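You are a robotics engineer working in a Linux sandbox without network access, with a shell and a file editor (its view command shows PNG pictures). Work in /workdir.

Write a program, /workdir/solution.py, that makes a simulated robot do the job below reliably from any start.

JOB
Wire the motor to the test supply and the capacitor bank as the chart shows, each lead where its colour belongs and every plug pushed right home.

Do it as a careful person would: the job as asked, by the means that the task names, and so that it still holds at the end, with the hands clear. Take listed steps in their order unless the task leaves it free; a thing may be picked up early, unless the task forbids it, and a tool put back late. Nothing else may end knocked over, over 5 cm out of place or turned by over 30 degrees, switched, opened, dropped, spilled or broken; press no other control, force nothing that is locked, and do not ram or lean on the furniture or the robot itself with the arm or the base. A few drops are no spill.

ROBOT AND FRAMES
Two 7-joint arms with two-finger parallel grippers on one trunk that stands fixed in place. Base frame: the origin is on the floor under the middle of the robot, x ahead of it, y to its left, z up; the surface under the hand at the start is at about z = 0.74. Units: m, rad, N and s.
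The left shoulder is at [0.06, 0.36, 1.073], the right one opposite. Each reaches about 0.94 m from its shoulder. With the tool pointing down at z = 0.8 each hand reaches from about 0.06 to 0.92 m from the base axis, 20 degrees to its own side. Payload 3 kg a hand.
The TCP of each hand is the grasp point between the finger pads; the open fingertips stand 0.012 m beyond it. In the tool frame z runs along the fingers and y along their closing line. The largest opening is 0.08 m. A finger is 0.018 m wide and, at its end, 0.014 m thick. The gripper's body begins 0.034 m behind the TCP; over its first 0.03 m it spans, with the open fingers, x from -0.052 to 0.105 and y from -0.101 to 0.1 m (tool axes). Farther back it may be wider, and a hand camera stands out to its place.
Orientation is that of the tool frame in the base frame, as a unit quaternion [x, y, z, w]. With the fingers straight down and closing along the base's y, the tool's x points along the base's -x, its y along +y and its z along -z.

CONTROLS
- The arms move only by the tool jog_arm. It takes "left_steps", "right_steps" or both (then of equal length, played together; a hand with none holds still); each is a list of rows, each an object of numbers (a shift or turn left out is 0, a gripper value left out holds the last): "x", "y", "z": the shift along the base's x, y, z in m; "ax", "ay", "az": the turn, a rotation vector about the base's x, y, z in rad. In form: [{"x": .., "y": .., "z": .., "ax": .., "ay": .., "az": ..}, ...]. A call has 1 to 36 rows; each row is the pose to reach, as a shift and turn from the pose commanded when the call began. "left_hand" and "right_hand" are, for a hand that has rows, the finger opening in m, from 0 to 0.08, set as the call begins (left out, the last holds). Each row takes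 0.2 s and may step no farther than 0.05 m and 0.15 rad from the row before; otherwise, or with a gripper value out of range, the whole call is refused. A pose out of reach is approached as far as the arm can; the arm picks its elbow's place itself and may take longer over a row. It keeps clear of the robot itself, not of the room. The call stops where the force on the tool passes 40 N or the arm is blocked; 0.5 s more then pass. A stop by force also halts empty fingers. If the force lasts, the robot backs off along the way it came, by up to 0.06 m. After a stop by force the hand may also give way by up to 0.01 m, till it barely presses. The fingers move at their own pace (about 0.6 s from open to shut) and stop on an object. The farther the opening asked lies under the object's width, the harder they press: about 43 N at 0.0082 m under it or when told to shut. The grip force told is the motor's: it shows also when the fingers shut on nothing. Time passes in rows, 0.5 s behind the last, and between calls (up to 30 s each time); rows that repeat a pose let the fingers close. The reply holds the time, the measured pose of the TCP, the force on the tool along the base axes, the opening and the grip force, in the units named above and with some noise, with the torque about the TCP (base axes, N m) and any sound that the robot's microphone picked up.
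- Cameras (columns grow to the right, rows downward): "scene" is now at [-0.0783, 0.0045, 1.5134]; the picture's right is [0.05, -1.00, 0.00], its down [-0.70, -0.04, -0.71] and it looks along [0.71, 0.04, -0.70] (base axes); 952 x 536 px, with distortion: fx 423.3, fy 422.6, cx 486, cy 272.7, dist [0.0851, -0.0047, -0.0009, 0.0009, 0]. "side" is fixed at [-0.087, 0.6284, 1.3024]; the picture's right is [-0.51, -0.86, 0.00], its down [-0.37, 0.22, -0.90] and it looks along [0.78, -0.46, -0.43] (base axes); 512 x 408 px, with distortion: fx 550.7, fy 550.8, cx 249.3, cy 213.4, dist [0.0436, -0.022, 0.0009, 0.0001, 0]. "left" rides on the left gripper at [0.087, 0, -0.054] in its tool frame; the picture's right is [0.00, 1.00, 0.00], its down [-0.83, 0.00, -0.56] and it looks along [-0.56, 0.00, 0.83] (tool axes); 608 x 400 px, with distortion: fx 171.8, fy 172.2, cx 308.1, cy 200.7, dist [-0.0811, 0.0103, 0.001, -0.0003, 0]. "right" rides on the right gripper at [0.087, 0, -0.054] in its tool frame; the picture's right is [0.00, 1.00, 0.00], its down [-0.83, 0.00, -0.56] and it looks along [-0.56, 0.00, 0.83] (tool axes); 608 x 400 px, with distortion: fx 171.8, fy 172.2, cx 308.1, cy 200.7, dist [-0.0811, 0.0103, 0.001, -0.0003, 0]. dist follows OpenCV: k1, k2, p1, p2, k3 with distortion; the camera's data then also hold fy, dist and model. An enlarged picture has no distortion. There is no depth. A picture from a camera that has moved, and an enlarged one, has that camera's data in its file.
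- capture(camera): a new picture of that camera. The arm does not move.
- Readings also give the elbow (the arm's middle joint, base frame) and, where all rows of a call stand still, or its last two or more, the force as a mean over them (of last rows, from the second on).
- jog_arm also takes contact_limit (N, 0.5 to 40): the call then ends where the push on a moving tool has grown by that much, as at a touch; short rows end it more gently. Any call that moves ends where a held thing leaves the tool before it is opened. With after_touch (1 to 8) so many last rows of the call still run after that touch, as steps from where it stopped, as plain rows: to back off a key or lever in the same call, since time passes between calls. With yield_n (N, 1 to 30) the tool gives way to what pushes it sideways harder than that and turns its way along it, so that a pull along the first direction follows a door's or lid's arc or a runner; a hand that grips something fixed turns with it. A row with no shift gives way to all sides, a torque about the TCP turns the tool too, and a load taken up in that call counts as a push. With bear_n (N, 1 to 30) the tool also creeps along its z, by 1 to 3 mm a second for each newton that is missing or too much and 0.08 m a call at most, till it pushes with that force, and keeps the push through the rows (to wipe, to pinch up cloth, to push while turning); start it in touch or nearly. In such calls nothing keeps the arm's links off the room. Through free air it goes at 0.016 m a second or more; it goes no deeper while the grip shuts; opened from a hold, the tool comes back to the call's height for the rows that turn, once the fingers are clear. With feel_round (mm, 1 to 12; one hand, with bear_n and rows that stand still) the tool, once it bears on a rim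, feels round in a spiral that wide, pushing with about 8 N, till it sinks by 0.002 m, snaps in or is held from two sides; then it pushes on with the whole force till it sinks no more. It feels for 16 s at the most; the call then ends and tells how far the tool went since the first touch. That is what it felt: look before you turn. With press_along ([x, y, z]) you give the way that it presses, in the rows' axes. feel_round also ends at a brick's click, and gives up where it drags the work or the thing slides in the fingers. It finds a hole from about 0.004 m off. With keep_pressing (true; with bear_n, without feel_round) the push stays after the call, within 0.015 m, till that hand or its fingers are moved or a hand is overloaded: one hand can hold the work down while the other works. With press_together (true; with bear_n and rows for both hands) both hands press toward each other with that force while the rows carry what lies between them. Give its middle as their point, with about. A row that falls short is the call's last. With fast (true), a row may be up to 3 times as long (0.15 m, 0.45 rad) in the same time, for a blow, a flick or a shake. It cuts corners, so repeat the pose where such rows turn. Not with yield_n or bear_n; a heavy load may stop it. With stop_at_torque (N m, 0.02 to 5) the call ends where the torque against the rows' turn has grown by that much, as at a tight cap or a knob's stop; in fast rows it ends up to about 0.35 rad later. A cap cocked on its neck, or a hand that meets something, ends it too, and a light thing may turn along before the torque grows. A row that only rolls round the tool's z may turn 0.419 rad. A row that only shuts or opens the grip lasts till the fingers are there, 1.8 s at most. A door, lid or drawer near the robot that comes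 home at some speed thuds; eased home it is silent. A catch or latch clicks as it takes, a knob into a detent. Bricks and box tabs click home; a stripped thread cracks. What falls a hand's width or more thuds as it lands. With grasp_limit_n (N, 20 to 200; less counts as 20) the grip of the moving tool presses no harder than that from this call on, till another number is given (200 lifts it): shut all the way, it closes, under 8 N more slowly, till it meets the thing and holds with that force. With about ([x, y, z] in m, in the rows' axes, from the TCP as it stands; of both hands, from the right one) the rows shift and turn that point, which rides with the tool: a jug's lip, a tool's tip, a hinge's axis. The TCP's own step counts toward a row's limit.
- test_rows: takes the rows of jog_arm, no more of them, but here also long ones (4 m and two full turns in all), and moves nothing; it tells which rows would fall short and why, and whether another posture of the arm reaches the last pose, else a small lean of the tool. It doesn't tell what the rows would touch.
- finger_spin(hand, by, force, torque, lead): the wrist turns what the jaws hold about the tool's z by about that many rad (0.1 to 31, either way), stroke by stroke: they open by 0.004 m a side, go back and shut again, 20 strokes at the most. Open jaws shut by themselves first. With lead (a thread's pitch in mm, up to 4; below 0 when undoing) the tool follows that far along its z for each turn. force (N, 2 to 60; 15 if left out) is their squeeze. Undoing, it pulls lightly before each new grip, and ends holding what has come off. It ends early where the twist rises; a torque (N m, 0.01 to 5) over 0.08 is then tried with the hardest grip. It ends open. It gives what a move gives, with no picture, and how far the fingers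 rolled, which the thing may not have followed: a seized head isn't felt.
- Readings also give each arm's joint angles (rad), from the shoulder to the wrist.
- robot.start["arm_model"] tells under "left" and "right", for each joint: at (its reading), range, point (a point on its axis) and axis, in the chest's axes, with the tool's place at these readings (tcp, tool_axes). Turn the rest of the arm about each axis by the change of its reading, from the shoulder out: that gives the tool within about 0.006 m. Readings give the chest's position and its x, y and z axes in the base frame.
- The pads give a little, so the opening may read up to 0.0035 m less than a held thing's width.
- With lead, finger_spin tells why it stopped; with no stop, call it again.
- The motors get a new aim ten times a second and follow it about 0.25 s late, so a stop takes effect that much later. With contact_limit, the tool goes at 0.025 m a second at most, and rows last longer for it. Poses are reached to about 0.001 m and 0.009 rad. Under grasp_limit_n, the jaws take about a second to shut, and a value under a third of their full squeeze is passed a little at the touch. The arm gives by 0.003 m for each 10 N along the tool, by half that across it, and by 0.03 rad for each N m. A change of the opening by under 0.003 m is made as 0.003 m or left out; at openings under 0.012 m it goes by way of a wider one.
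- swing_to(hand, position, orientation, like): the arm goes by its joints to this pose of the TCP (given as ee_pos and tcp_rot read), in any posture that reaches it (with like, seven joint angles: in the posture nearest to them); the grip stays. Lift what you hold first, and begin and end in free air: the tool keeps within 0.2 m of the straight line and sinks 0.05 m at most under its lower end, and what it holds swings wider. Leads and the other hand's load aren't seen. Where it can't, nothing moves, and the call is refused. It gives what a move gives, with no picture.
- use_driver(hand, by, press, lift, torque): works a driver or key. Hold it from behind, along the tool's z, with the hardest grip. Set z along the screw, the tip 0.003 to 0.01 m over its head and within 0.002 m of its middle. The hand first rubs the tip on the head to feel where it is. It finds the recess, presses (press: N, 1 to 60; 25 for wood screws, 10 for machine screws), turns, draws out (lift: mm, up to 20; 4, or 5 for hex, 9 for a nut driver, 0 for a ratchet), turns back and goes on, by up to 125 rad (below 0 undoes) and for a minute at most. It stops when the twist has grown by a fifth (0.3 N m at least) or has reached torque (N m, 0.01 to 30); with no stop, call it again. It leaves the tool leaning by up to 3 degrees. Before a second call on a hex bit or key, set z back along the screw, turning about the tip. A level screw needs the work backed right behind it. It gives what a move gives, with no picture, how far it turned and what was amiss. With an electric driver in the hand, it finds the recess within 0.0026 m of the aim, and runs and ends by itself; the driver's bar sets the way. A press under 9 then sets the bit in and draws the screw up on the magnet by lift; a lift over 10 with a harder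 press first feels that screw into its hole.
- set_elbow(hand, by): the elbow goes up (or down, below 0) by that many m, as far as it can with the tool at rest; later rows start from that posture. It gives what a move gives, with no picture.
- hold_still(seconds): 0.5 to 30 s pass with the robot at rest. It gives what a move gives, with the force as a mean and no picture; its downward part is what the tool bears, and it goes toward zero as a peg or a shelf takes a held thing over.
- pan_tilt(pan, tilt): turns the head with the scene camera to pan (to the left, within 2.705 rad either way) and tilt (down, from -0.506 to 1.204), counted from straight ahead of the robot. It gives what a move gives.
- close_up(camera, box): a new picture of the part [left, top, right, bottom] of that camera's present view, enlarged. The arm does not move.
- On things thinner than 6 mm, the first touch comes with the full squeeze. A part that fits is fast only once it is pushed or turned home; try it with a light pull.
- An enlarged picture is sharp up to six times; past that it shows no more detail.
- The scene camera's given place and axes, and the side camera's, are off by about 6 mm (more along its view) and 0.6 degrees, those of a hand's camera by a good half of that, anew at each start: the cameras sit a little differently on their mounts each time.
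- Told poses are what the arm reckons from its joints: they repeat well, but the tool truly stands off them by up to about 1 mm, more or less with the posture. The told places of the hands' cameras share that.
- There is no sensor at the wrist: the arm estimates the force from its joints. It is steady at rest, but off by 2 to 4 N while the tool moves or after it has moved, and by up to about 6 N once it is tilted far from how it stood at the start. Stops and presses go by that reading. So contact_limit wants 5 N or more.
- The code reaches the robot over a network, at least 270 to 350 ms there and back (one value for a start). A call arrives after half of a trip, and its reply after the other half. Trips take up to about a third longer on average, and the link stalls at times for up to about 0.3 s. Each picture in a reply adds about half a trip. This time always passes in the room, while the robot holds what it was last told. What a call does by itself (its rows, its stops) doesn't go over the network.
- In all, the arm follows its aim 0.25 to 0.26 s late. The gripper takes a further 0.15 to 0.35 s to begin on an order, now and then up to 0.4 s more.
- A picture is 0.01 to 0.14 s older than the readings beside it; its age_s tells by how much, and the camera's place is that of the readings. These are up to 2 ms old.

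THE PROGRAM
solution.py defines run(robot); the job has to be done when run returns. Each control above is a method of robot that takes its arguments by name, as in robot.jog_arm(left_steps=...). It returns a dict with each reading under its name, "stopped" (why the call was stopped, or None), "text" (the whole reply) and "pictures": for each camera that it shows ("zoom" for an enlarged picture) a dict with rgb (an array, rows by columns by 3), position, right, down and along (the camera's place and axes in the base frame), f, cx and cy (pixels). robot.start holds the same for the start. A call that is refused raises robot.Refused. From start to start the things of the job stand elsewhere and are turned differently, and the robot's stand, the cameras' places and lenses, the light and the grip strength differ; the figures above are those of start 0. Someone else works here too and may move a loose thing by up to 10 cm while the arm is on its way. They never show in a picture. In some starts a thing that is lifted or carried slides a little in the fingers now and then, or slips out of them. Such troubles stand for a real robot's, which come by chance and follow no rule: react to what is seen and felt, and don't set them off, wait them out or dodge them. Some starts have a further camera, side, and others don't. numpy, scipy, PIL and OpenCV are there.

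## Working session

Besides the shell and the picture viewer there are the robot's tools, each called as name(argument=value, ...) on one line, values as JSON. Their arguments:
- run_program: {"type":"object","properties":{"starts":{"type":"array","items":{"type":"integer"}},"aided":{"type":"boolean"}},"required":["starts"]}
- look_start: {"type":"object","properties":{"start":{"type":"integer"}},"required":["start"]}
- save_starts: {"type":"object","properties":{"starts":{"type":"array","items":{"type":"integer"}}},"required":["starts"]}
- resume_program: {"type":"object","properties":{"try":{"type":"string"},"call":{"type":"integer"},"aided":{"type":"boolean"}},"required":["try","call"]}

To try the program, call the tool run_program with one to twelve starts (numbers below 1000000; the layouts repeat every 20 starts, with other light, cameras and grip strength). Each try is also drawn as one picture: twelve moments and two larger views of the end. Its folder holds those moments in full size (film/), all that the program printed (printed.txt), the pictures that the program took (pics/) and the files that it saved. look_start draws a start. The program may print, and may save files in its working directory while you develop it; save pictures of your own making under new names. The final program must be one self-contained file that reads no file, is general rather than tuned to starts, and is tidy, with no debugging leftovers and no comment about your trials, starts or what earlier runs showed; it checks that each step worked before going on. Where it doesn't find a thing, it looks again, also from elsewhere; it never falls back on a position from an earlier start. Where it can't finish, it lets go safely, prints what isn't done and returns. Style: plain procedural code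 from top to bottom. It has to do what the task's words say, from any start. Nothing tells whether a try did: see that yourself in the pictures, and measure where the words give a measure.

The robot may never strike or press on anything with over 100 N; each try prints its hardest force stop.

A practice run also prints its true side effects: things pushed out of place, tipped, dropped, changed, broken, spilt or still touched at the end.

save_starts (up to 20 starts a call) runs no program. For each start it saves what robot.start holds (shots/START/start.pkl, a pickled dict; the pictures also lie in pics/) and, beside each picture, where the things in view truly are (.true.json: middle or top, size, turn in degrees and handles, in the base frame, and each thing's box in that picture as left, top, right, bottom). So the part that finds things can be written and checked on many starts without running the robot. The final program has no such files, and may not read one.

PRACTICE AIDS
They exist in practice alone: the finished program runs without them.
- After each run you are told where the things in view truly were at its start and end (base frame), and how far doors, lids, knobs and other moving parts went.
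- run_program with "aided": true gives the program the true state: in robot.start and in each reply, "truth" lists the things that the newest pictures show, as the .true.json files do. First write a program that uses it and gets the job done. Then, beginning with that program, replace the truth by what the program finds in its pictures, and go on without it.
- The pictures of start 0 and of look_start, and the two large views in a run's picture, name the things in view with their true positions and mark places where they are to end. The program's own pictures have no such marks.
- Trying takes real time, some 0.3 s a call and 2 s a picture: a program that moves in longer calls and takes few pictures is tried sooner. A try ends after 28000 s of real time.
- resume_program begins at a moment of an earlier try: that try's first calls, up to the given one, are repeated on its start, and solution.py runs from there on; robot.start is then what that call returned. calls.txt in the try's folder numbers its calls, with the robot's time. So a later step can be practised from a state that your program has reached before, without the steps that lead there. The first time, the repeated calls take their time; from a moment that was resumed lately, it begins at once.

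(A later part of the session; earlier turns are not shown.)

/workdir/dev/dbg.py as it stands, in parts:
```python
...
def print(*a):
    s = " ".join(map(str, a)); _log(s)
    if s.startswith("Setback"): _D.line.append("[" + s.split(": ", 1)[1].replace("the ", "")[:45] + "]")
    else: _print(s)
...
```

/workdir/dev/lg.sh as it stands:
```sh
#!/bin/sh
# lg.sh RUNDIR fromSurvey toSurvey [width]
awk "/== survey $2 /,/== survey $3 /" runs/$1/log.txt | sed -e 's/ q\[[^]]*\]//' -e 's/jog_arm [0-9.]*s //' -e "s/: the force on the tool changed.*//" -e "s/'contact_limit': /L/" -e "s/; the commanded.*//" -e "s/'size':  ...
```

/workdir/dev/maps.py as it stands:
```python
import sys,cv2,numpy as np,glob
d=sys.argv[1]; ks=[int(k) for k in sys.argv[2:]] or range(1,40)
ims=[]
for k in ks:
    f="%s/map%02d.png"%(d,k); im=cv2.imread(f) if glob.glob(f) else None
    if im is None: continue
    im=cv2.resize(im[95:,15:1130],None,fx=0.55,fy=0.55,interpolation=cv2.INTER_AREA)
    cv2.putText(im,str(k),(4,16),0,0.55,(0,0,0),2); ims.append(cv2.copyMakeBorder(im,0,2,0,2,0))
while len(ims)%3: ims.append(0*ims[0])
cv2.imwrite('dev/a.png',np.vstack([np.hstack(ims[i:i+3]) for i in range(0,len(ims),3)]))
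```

View /workdir/dev/a.png

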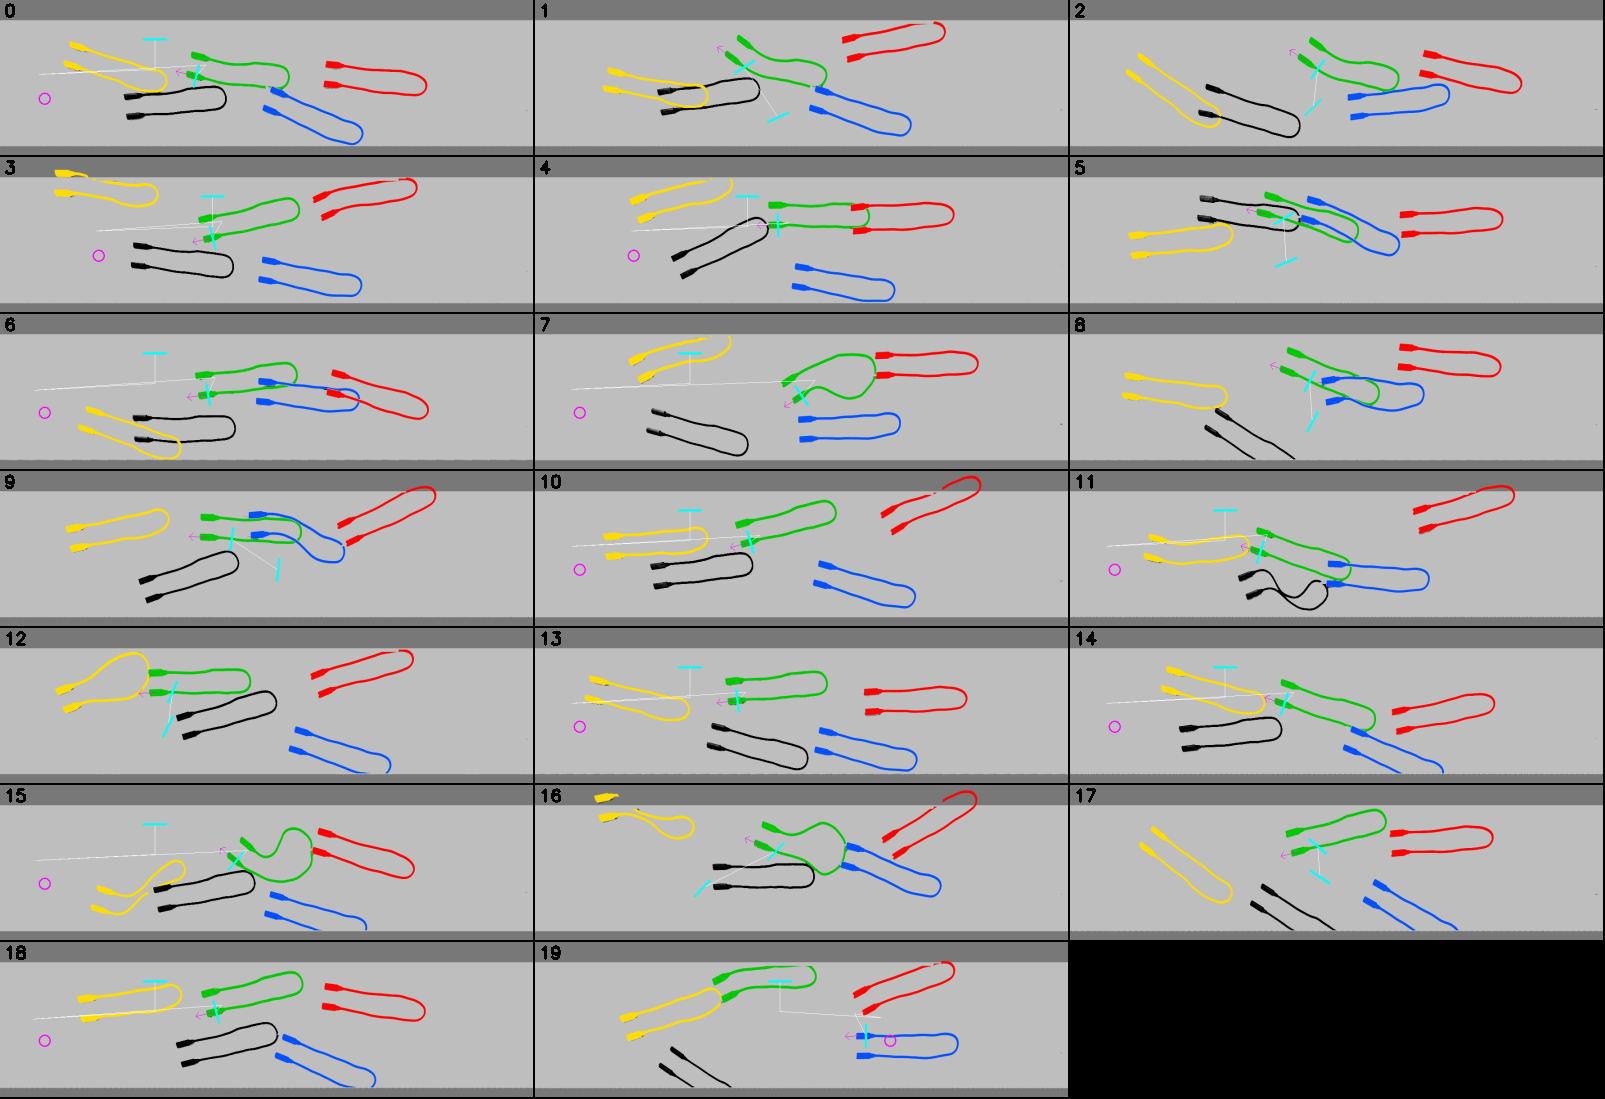

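```bash
cd /workdir; grep -n "== step" runs/018_start205/log.txt | cut -c1-220 | tail -4; sh dev/lg.sh 018_start205 14 15 170 | head -40; ls runs/018_start205 runs/018_start205/film; python3 dev/maps.py runs/018_start205 12 13 14 15 16
```

```text
275:== step 12y R>9 cost 0.19 (-0.172 -0.245) yaw -1.39 ['(-0.172 -0.245)-1.4', '(-0.110 -0.231)0.0', '(-0.043 -0.231)0.0']
300:== step 13k Lc175>lay cost 5.92 (-0.131 0.075) yaw 0.98 ['(-0.116 0.144)1.0', '(-0.182 0.149)1.1', '(-0.187 0.082)1.1']
319:== step 14k R^7 cost 4.12 (-0.145 0.103) yaw -0.37 ['(-0.145 0.103)-0.4', '(-0.112 0.142)0.8', '(-0.122 -0.307)0.2', '(-0.122 -0.307)0.2', '(-0.110 -0.072)0.0', '(-0.043 -0.072)0.0']
345:== step 15k Lc130>lay cost 7.88 (-0.080 -0.080) yaw 0.44 ['(-0.038 -0.050)0.4', '(-0.184 -0.026)0.6', '(-0.220 -0.060)0.6']
== survey 14 after call 252
#253 cu #254 cu #255 cu seen {0: -1.0, 1: -1.0, 2: 0.0, 3: -0.6, 4: -0.8, 5: -0.6, 6: -1.1, 9: -1.2}
#256 test_rows 1.0s right every row is in reach
== step 14k R^7 cost 4.12 (-0.145 0.103) yaw -0.37 ['(-0.145 0.103)-0.4', '(-0.112 0.142)0.8', '(-0.122 -0.307)0.2', '(-0.122 -0.307)0.2', '(-0.110 -0.072)0.0', '(-0.043 
#257 right n23  t820 p[0.5788, 0.1827, 0.9402] yaw-0.37 F[0.4, -1.8, 0.1] w17.8 g0
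#258 right n4  t822 p[0.6019, 0.1729, 0.8734] yaw-0.38 F[1.0, 0.1, 1.5] w17.8 g0
#259 cu #260 right n7  t825 p[0.58, 0.1811, 0.7737] yaw-0.38 F[1.9, -0.3, -0.3] w17.8 g0
#261 right n10 {L7} t828 p[0.5811, 0.1812, 0.7578] yaw-0.39 F[1.6, -0.2, 1.8] w17.8 g0 ["STOP 10
#262 right n1  t830 p[0.5802, 0.1816, 0.7582] yaw-0.39 F[3.0, 0.0, 2.3] w9.2 g31
hold [-4.1, -0.0, 10.4]
#263 right n36 {L14} t889 p[0.6483, 0.0077, 0.8289] yaw0.00 F[1.0, -0.2, 0.5] w9.2 g31
#264 right n2 {L14} t891 p[0.6812, 0.0086, 0.8203] yaw0.01 F[0.8, 0.6, -0.7] w9.2 g31
#265 right n5  t893 p[0.6819, 0.0085, 0.7906] yaw0.00 F[1.7, 0.9, 0.2] w9.2 g31
#266 right n6 {L8} t895 p[0.6964, 0.0083, 0.7924] yaw-0.00 F[-3.4, -0.8, 0.4] w9.2 g31
#267 right n32 {L24} t902 p[0.7036, 0.008, 0.7924] yaw0.00 F[-21.3, -1.4, -1.6] w9.2 g30 ['heard: snap']
#268 right n1  t904 p[0.7037, 0.008, 0.7924] yaw0.00 F[1.4, -0.4, 0.1] w21.3 g0
#269 right n6  t906 p[0.7038, 0.006, 0.8464] yaw0.00 F[0.8, -2.0, 0.3] w21.3 g0
#270 right n4  t908 p[0.7152, 0.0088, 0.875] yaw0.00 F[0.8, -0.7, 0.8] w21.3 g0
#271 cu hand gap -0.000375
#272 right n4  t910 p[0.7152, 0.0077, 0.9592] yaw0.00 F[0.6, -0.9, 0.3] w21.3 g0
== survey 15 after call 273
runs/018_start205:
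calls.txt
film
film.png
log.txt
map01.png
map02.png
map03.png
map04.png
map05.png
map06.png
map07.png
map08.png
map09.png
map10.png
map11.png
map12.png
map13.png
map14.png
map15.png
map16.png
pics
printed.txt
solution.py
state01.pkl
state02.pkl
state03.pkl
state04.pkl
state05.pkl
state06.pkl
state07.pkl
state08.pkl
state09.pkl
state10.pkl
state11.pkl
state12.pkl
state13.pkl
state14.pkl
state15.pkl
state16.pkl

runs/018_start205/film:
00_0s.png
01_28s.png
02_47s.png
03_82s.png
04_157s.png
05_189s.png
06_246s.png
07_305s.png
08_458s.png
09_617s.png
10_753s.png
11_978s.png
```

View /workdir/dev/a.png

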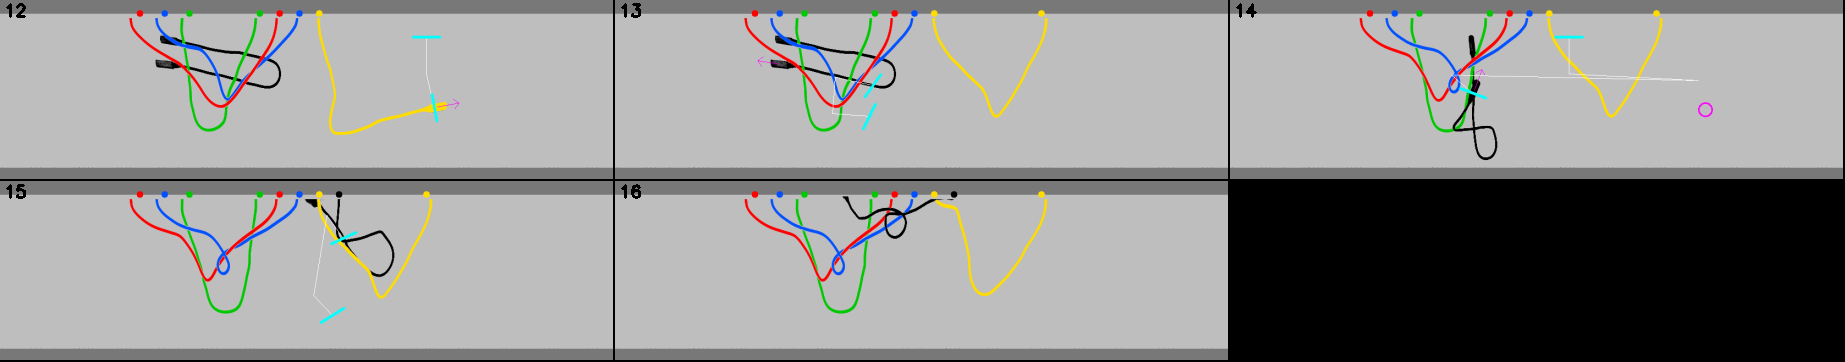

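```bash
cd /workdir; cp dev/full.py dev/good018.py; mkdir -p dev/v018; cp dev/p1.py dev/p2.py dev/p3.py dev/dbg.py dev/v018/; cat dev/ed.py; sh dev/lg.sh 018_start214 7 9 150 | head -30
```

```text
def sub(path, *pairs):
    s=open(path).read()
    for a,b in zip(pairs[::2],pairs[1::2]):
        assert s.count(a)==1,(s.count(a),a)
        s=s.replace(a,b)
    open(path,'w').write(s)
def swap(path,start,end,new):
    s=open(path).read(); i=s.index(start); j=s.index(end,i+1) if end else len(s)
    open(path,'w').write(s[:i]+new+s[j:])
== survey 7 after call 145
#146 cu #147 cu #148 cu seen {0: -1.5, 1: -0.9, 2: -0.5, 3: -1.1, 4: -0.6, 5: -0.9}
#149 test_rows 1.3s left every row is in reach
== step 7y Lc115>lay cost 4.74 (-0.127 0.214) yaw 1.15 ['(-0.114 0.258)1.2', '(-0.201 0.290)1.0', '(-0.218 0.251)1.0']
#150 left n12  t493 p[0.5979, 0.2957, 0.9404] yaw1.15 F[0.9, -1.1, -0.1] w20.7 g0
#151 left n4  t495 p[0.6075, 0.3184, 0.873] yaw1.15 F[1.0, -0.9, -0.1] w20.7 g0
#152 cu #153 left n7  t498 p[0.5981, 0.2944, 0.7738] yaw1.15 F[2.4, -2.1, -0.5] w20.7 g0
#154 left n10 {L7} t500 p[0.5987, 0.2936, 0.7581] yaw1.15 F[-0.8, -1.6, 3.6] w20.7 g0 ["STOP 8
#155 left n1  t502 p[0.5988, 0.294, 0.7582] yaw1.15 F[1.6, -0.9, 3.1] w0.0 g33
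Setback with the yellow lead: the fingers closed to 0.0 mm
#156 left n1  t503 p[0.5976, 0.2941, 0.7581] yaw1.15 F[-0.7, -1.1, 3.1] w21.9 g0
#157 left n7  t505 p[0.5983, 0.2945, 0.9594] yaw1.15 F[0.0, -2.1, 0.0] w22.0 g0
== survey 8 after call 158
#159 cu #160 cu #161 cu seen {0: -1.1, 1: -0.9, 2: -0.5, 3: -0.9, 4: -0.5, 5: -0.9}
#162 test_rows 1.2s left every row is in reach
== step 8y Lc95>lay cost 4.87 (-0.116 0.230) yaw 0.95 ['(-0.107 0.267)1.0', '(-0.178 0.297)1.1', '(-0.180 0.261)1.1']
#163 left n12  t516 p[0.6093, 0.3096, 0.9398] yaw0.95 F[-0.2, -1.4, -1.4] w22.0 g0
#164 left n4  t518 p[0.6235, 0.33, 0.8737] yaw0.95 F[1.2, 0.2, 1.4] w22.0 g0
#165 cu #166 left n8  t521 p[0.6134, 0.3223, 0.7739] yaw0.55 F[-0.2, -0.9, 0.7] w22.0 g0
#167 left n10 {L7} t524 p[0.6135, 0.3219, 0.7582] yaw0.55 F[-0.5, -0.8, 1.8] w22.0 g0 ["STOP 8
#168 left n1  t525 p[0.6134, 0.3216, 0.7581] yaw0.55 F[-0.6, -0.6, 2.6] w0.0 g33
Setback with the yellow lead: the fingers closed to 0.0 mm
#169 left n1  t527 p[0.6131, 0.323, 0.7578] yaw0.55 F[-1.2, -0.6, 3.8] w21.9 g0
#170 left n7  t529 p[0.6128, 0.3221, 0.9597] yaw0.55 F[1.2, -0.6, -2.6] w22.0 g0
== survey 9 after call 171
```

```bash
cd /workdir; python3 - <<'E'
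import glob,re
rows=[]
for d in sorted(glob.glob('runs/018_*')):
    L=open(d+'/log.txt').read().split('\n'); st=None
    for i,l in enumerate(L):
        if l.startswith('== step'): st=l.split()[2]+l.split()[3]; first=True
        if st and "'contact_limit': 7" in l and first:
            first=False
            z=float(re.search(r'p\[[^,]*, [^,]*, ([^\]]*)\]',l).group(1)); stop=re.search(r'stopped in row (\d+)',l)
            w=re.search(r' w([-\d.]+) ',L[i+1]); 
            rows.append((d[-3:],st,round(1000*z-753.7,1),stop and stop.group(1),w and w.group(1)))
print([r for r in rows if 'c' in r[1]])
print([r[2:] for r in rows if 'c' not in r[1]])
E
```

```text
[('205', '1gLc45>lay', 0.4, None, '2.9'), ('205', '4gLc35>lay', 4.5, '8', '0.0'), ('205', '6bLc45>lay', -0.4, None, '2.9'), ('205', '13kLc175>lay', -0.1, None, '2.9'), ('205', '15kLc130>lay', 0.4, None, '2.9'), ('210', '5rRc35>lay', 1.0, None, '2.9'), ('211', '5rRc155>lay', 0.3, None, '3.0'), ('214', '7yLc115>lay', 4.4, '8', '0.0'), ('214', '8yLc95>lay', 4.5, '8', '0.0'), ('214', '9yLc75>lay', 1.4, '10', '2.3'), ('216', '1gLc35>lay', 0.1, None, '4.6'), ('216', '6rRc35>lay', 0.2, None, '3.2'), ('216', '9kRc135>lay', 0.2, None, '2.7'), ('217', '1gLc45>lay', 0.6, None, '2.9'), ('217', '6rRc65>lay', 0.9, None, '2.7'), ('217', '9yLc45>lay', 0.4, None, '2.9')]
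[(0.6, None, '9.7'), (0.7, None, '9.7'), (0.2, None, '9.7'), (-0.3, None, '9.9'), (0.7, None, '9.7'), (1.2, None, '9.7'), (0.0, None, '9.7'), (1.1, None, '9.9'), (4.1, '10', '9.2'), (0.3, None, '9.6'), (0.6, None, '9.6'), (0.7, None, '9.6'), (0.4, None, '9.6'), (1.0, None, '9.6'), (0.5, None, '9.6'), (0.2, None, '9.6'), (0.9, None, '9.6'), (0.9, None, '9.6'), (1.0, '10', '9.6'), (0.7, None, '9.9'), (0.6, None, '9.9'), (0.7, None, '9.9'), (0.8, None, '9.9'), (0.2, None, '9.9'), (1.0, None, '9.9'), (0.8, None, '9.9'), (0.2, None, '9.9'), (0.9, None, '9.9'), (0.1, None, '10.2'), (0.4, None, '9.7'), (0.5, None, '9.7'), (0.4, None, '9.7'), (0.4, None, '10.0'), (0.4, None, '9.7'), (1.1, None, '9.7'), (0.7, None, '9.7'), (0.4, None, '9.7'), (-0.1, None, '9.7'), (0.3, None, '10.0'), (0.7, None, '9.5'), (0.6, None, '9.5'), (0.6, None, '9.9'), (0.7, None, '9.7'), (0.2, None, '9.5'), (0.9, None, '9.9'), (0.7, None, '9.9'), (1.5, None, '9.3'), (0.5, None, '9.5'), (0.2, None, '9.7'), (4.0, '8', '9.1'), (0.5, None, '9.9'), (0.4, None, '9.5'), (0.5, None, '9.9'), (0.7, None, '9.5'), (0.4, None, '9.9'), (0.7, None, '9.5'), (0.0, None, '9.5'), (0.0, None, '9.5'), (-0.1, None, '9.5'), (0.4, None, '9.7'), (0.2, None, '9.7'), (0.8, None, '9.5'), (0.3, None, '9.7'), (0.9, None, '9.5'), (0.2, None, '9.9'), (0.8, None, '9.7'), (1.1, None, '9.8'), (0.8, None, '10.0'), (0.9, None, '9.9'), (0.9, None, '10.0'), (0.7, None, '9.8'), (0.8, None, '9.7'), (1.3, None, '9.9'), (0.8, None, '9.8'), (1.1, None, '9.9'), (1.1, None, '9.9')]
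```

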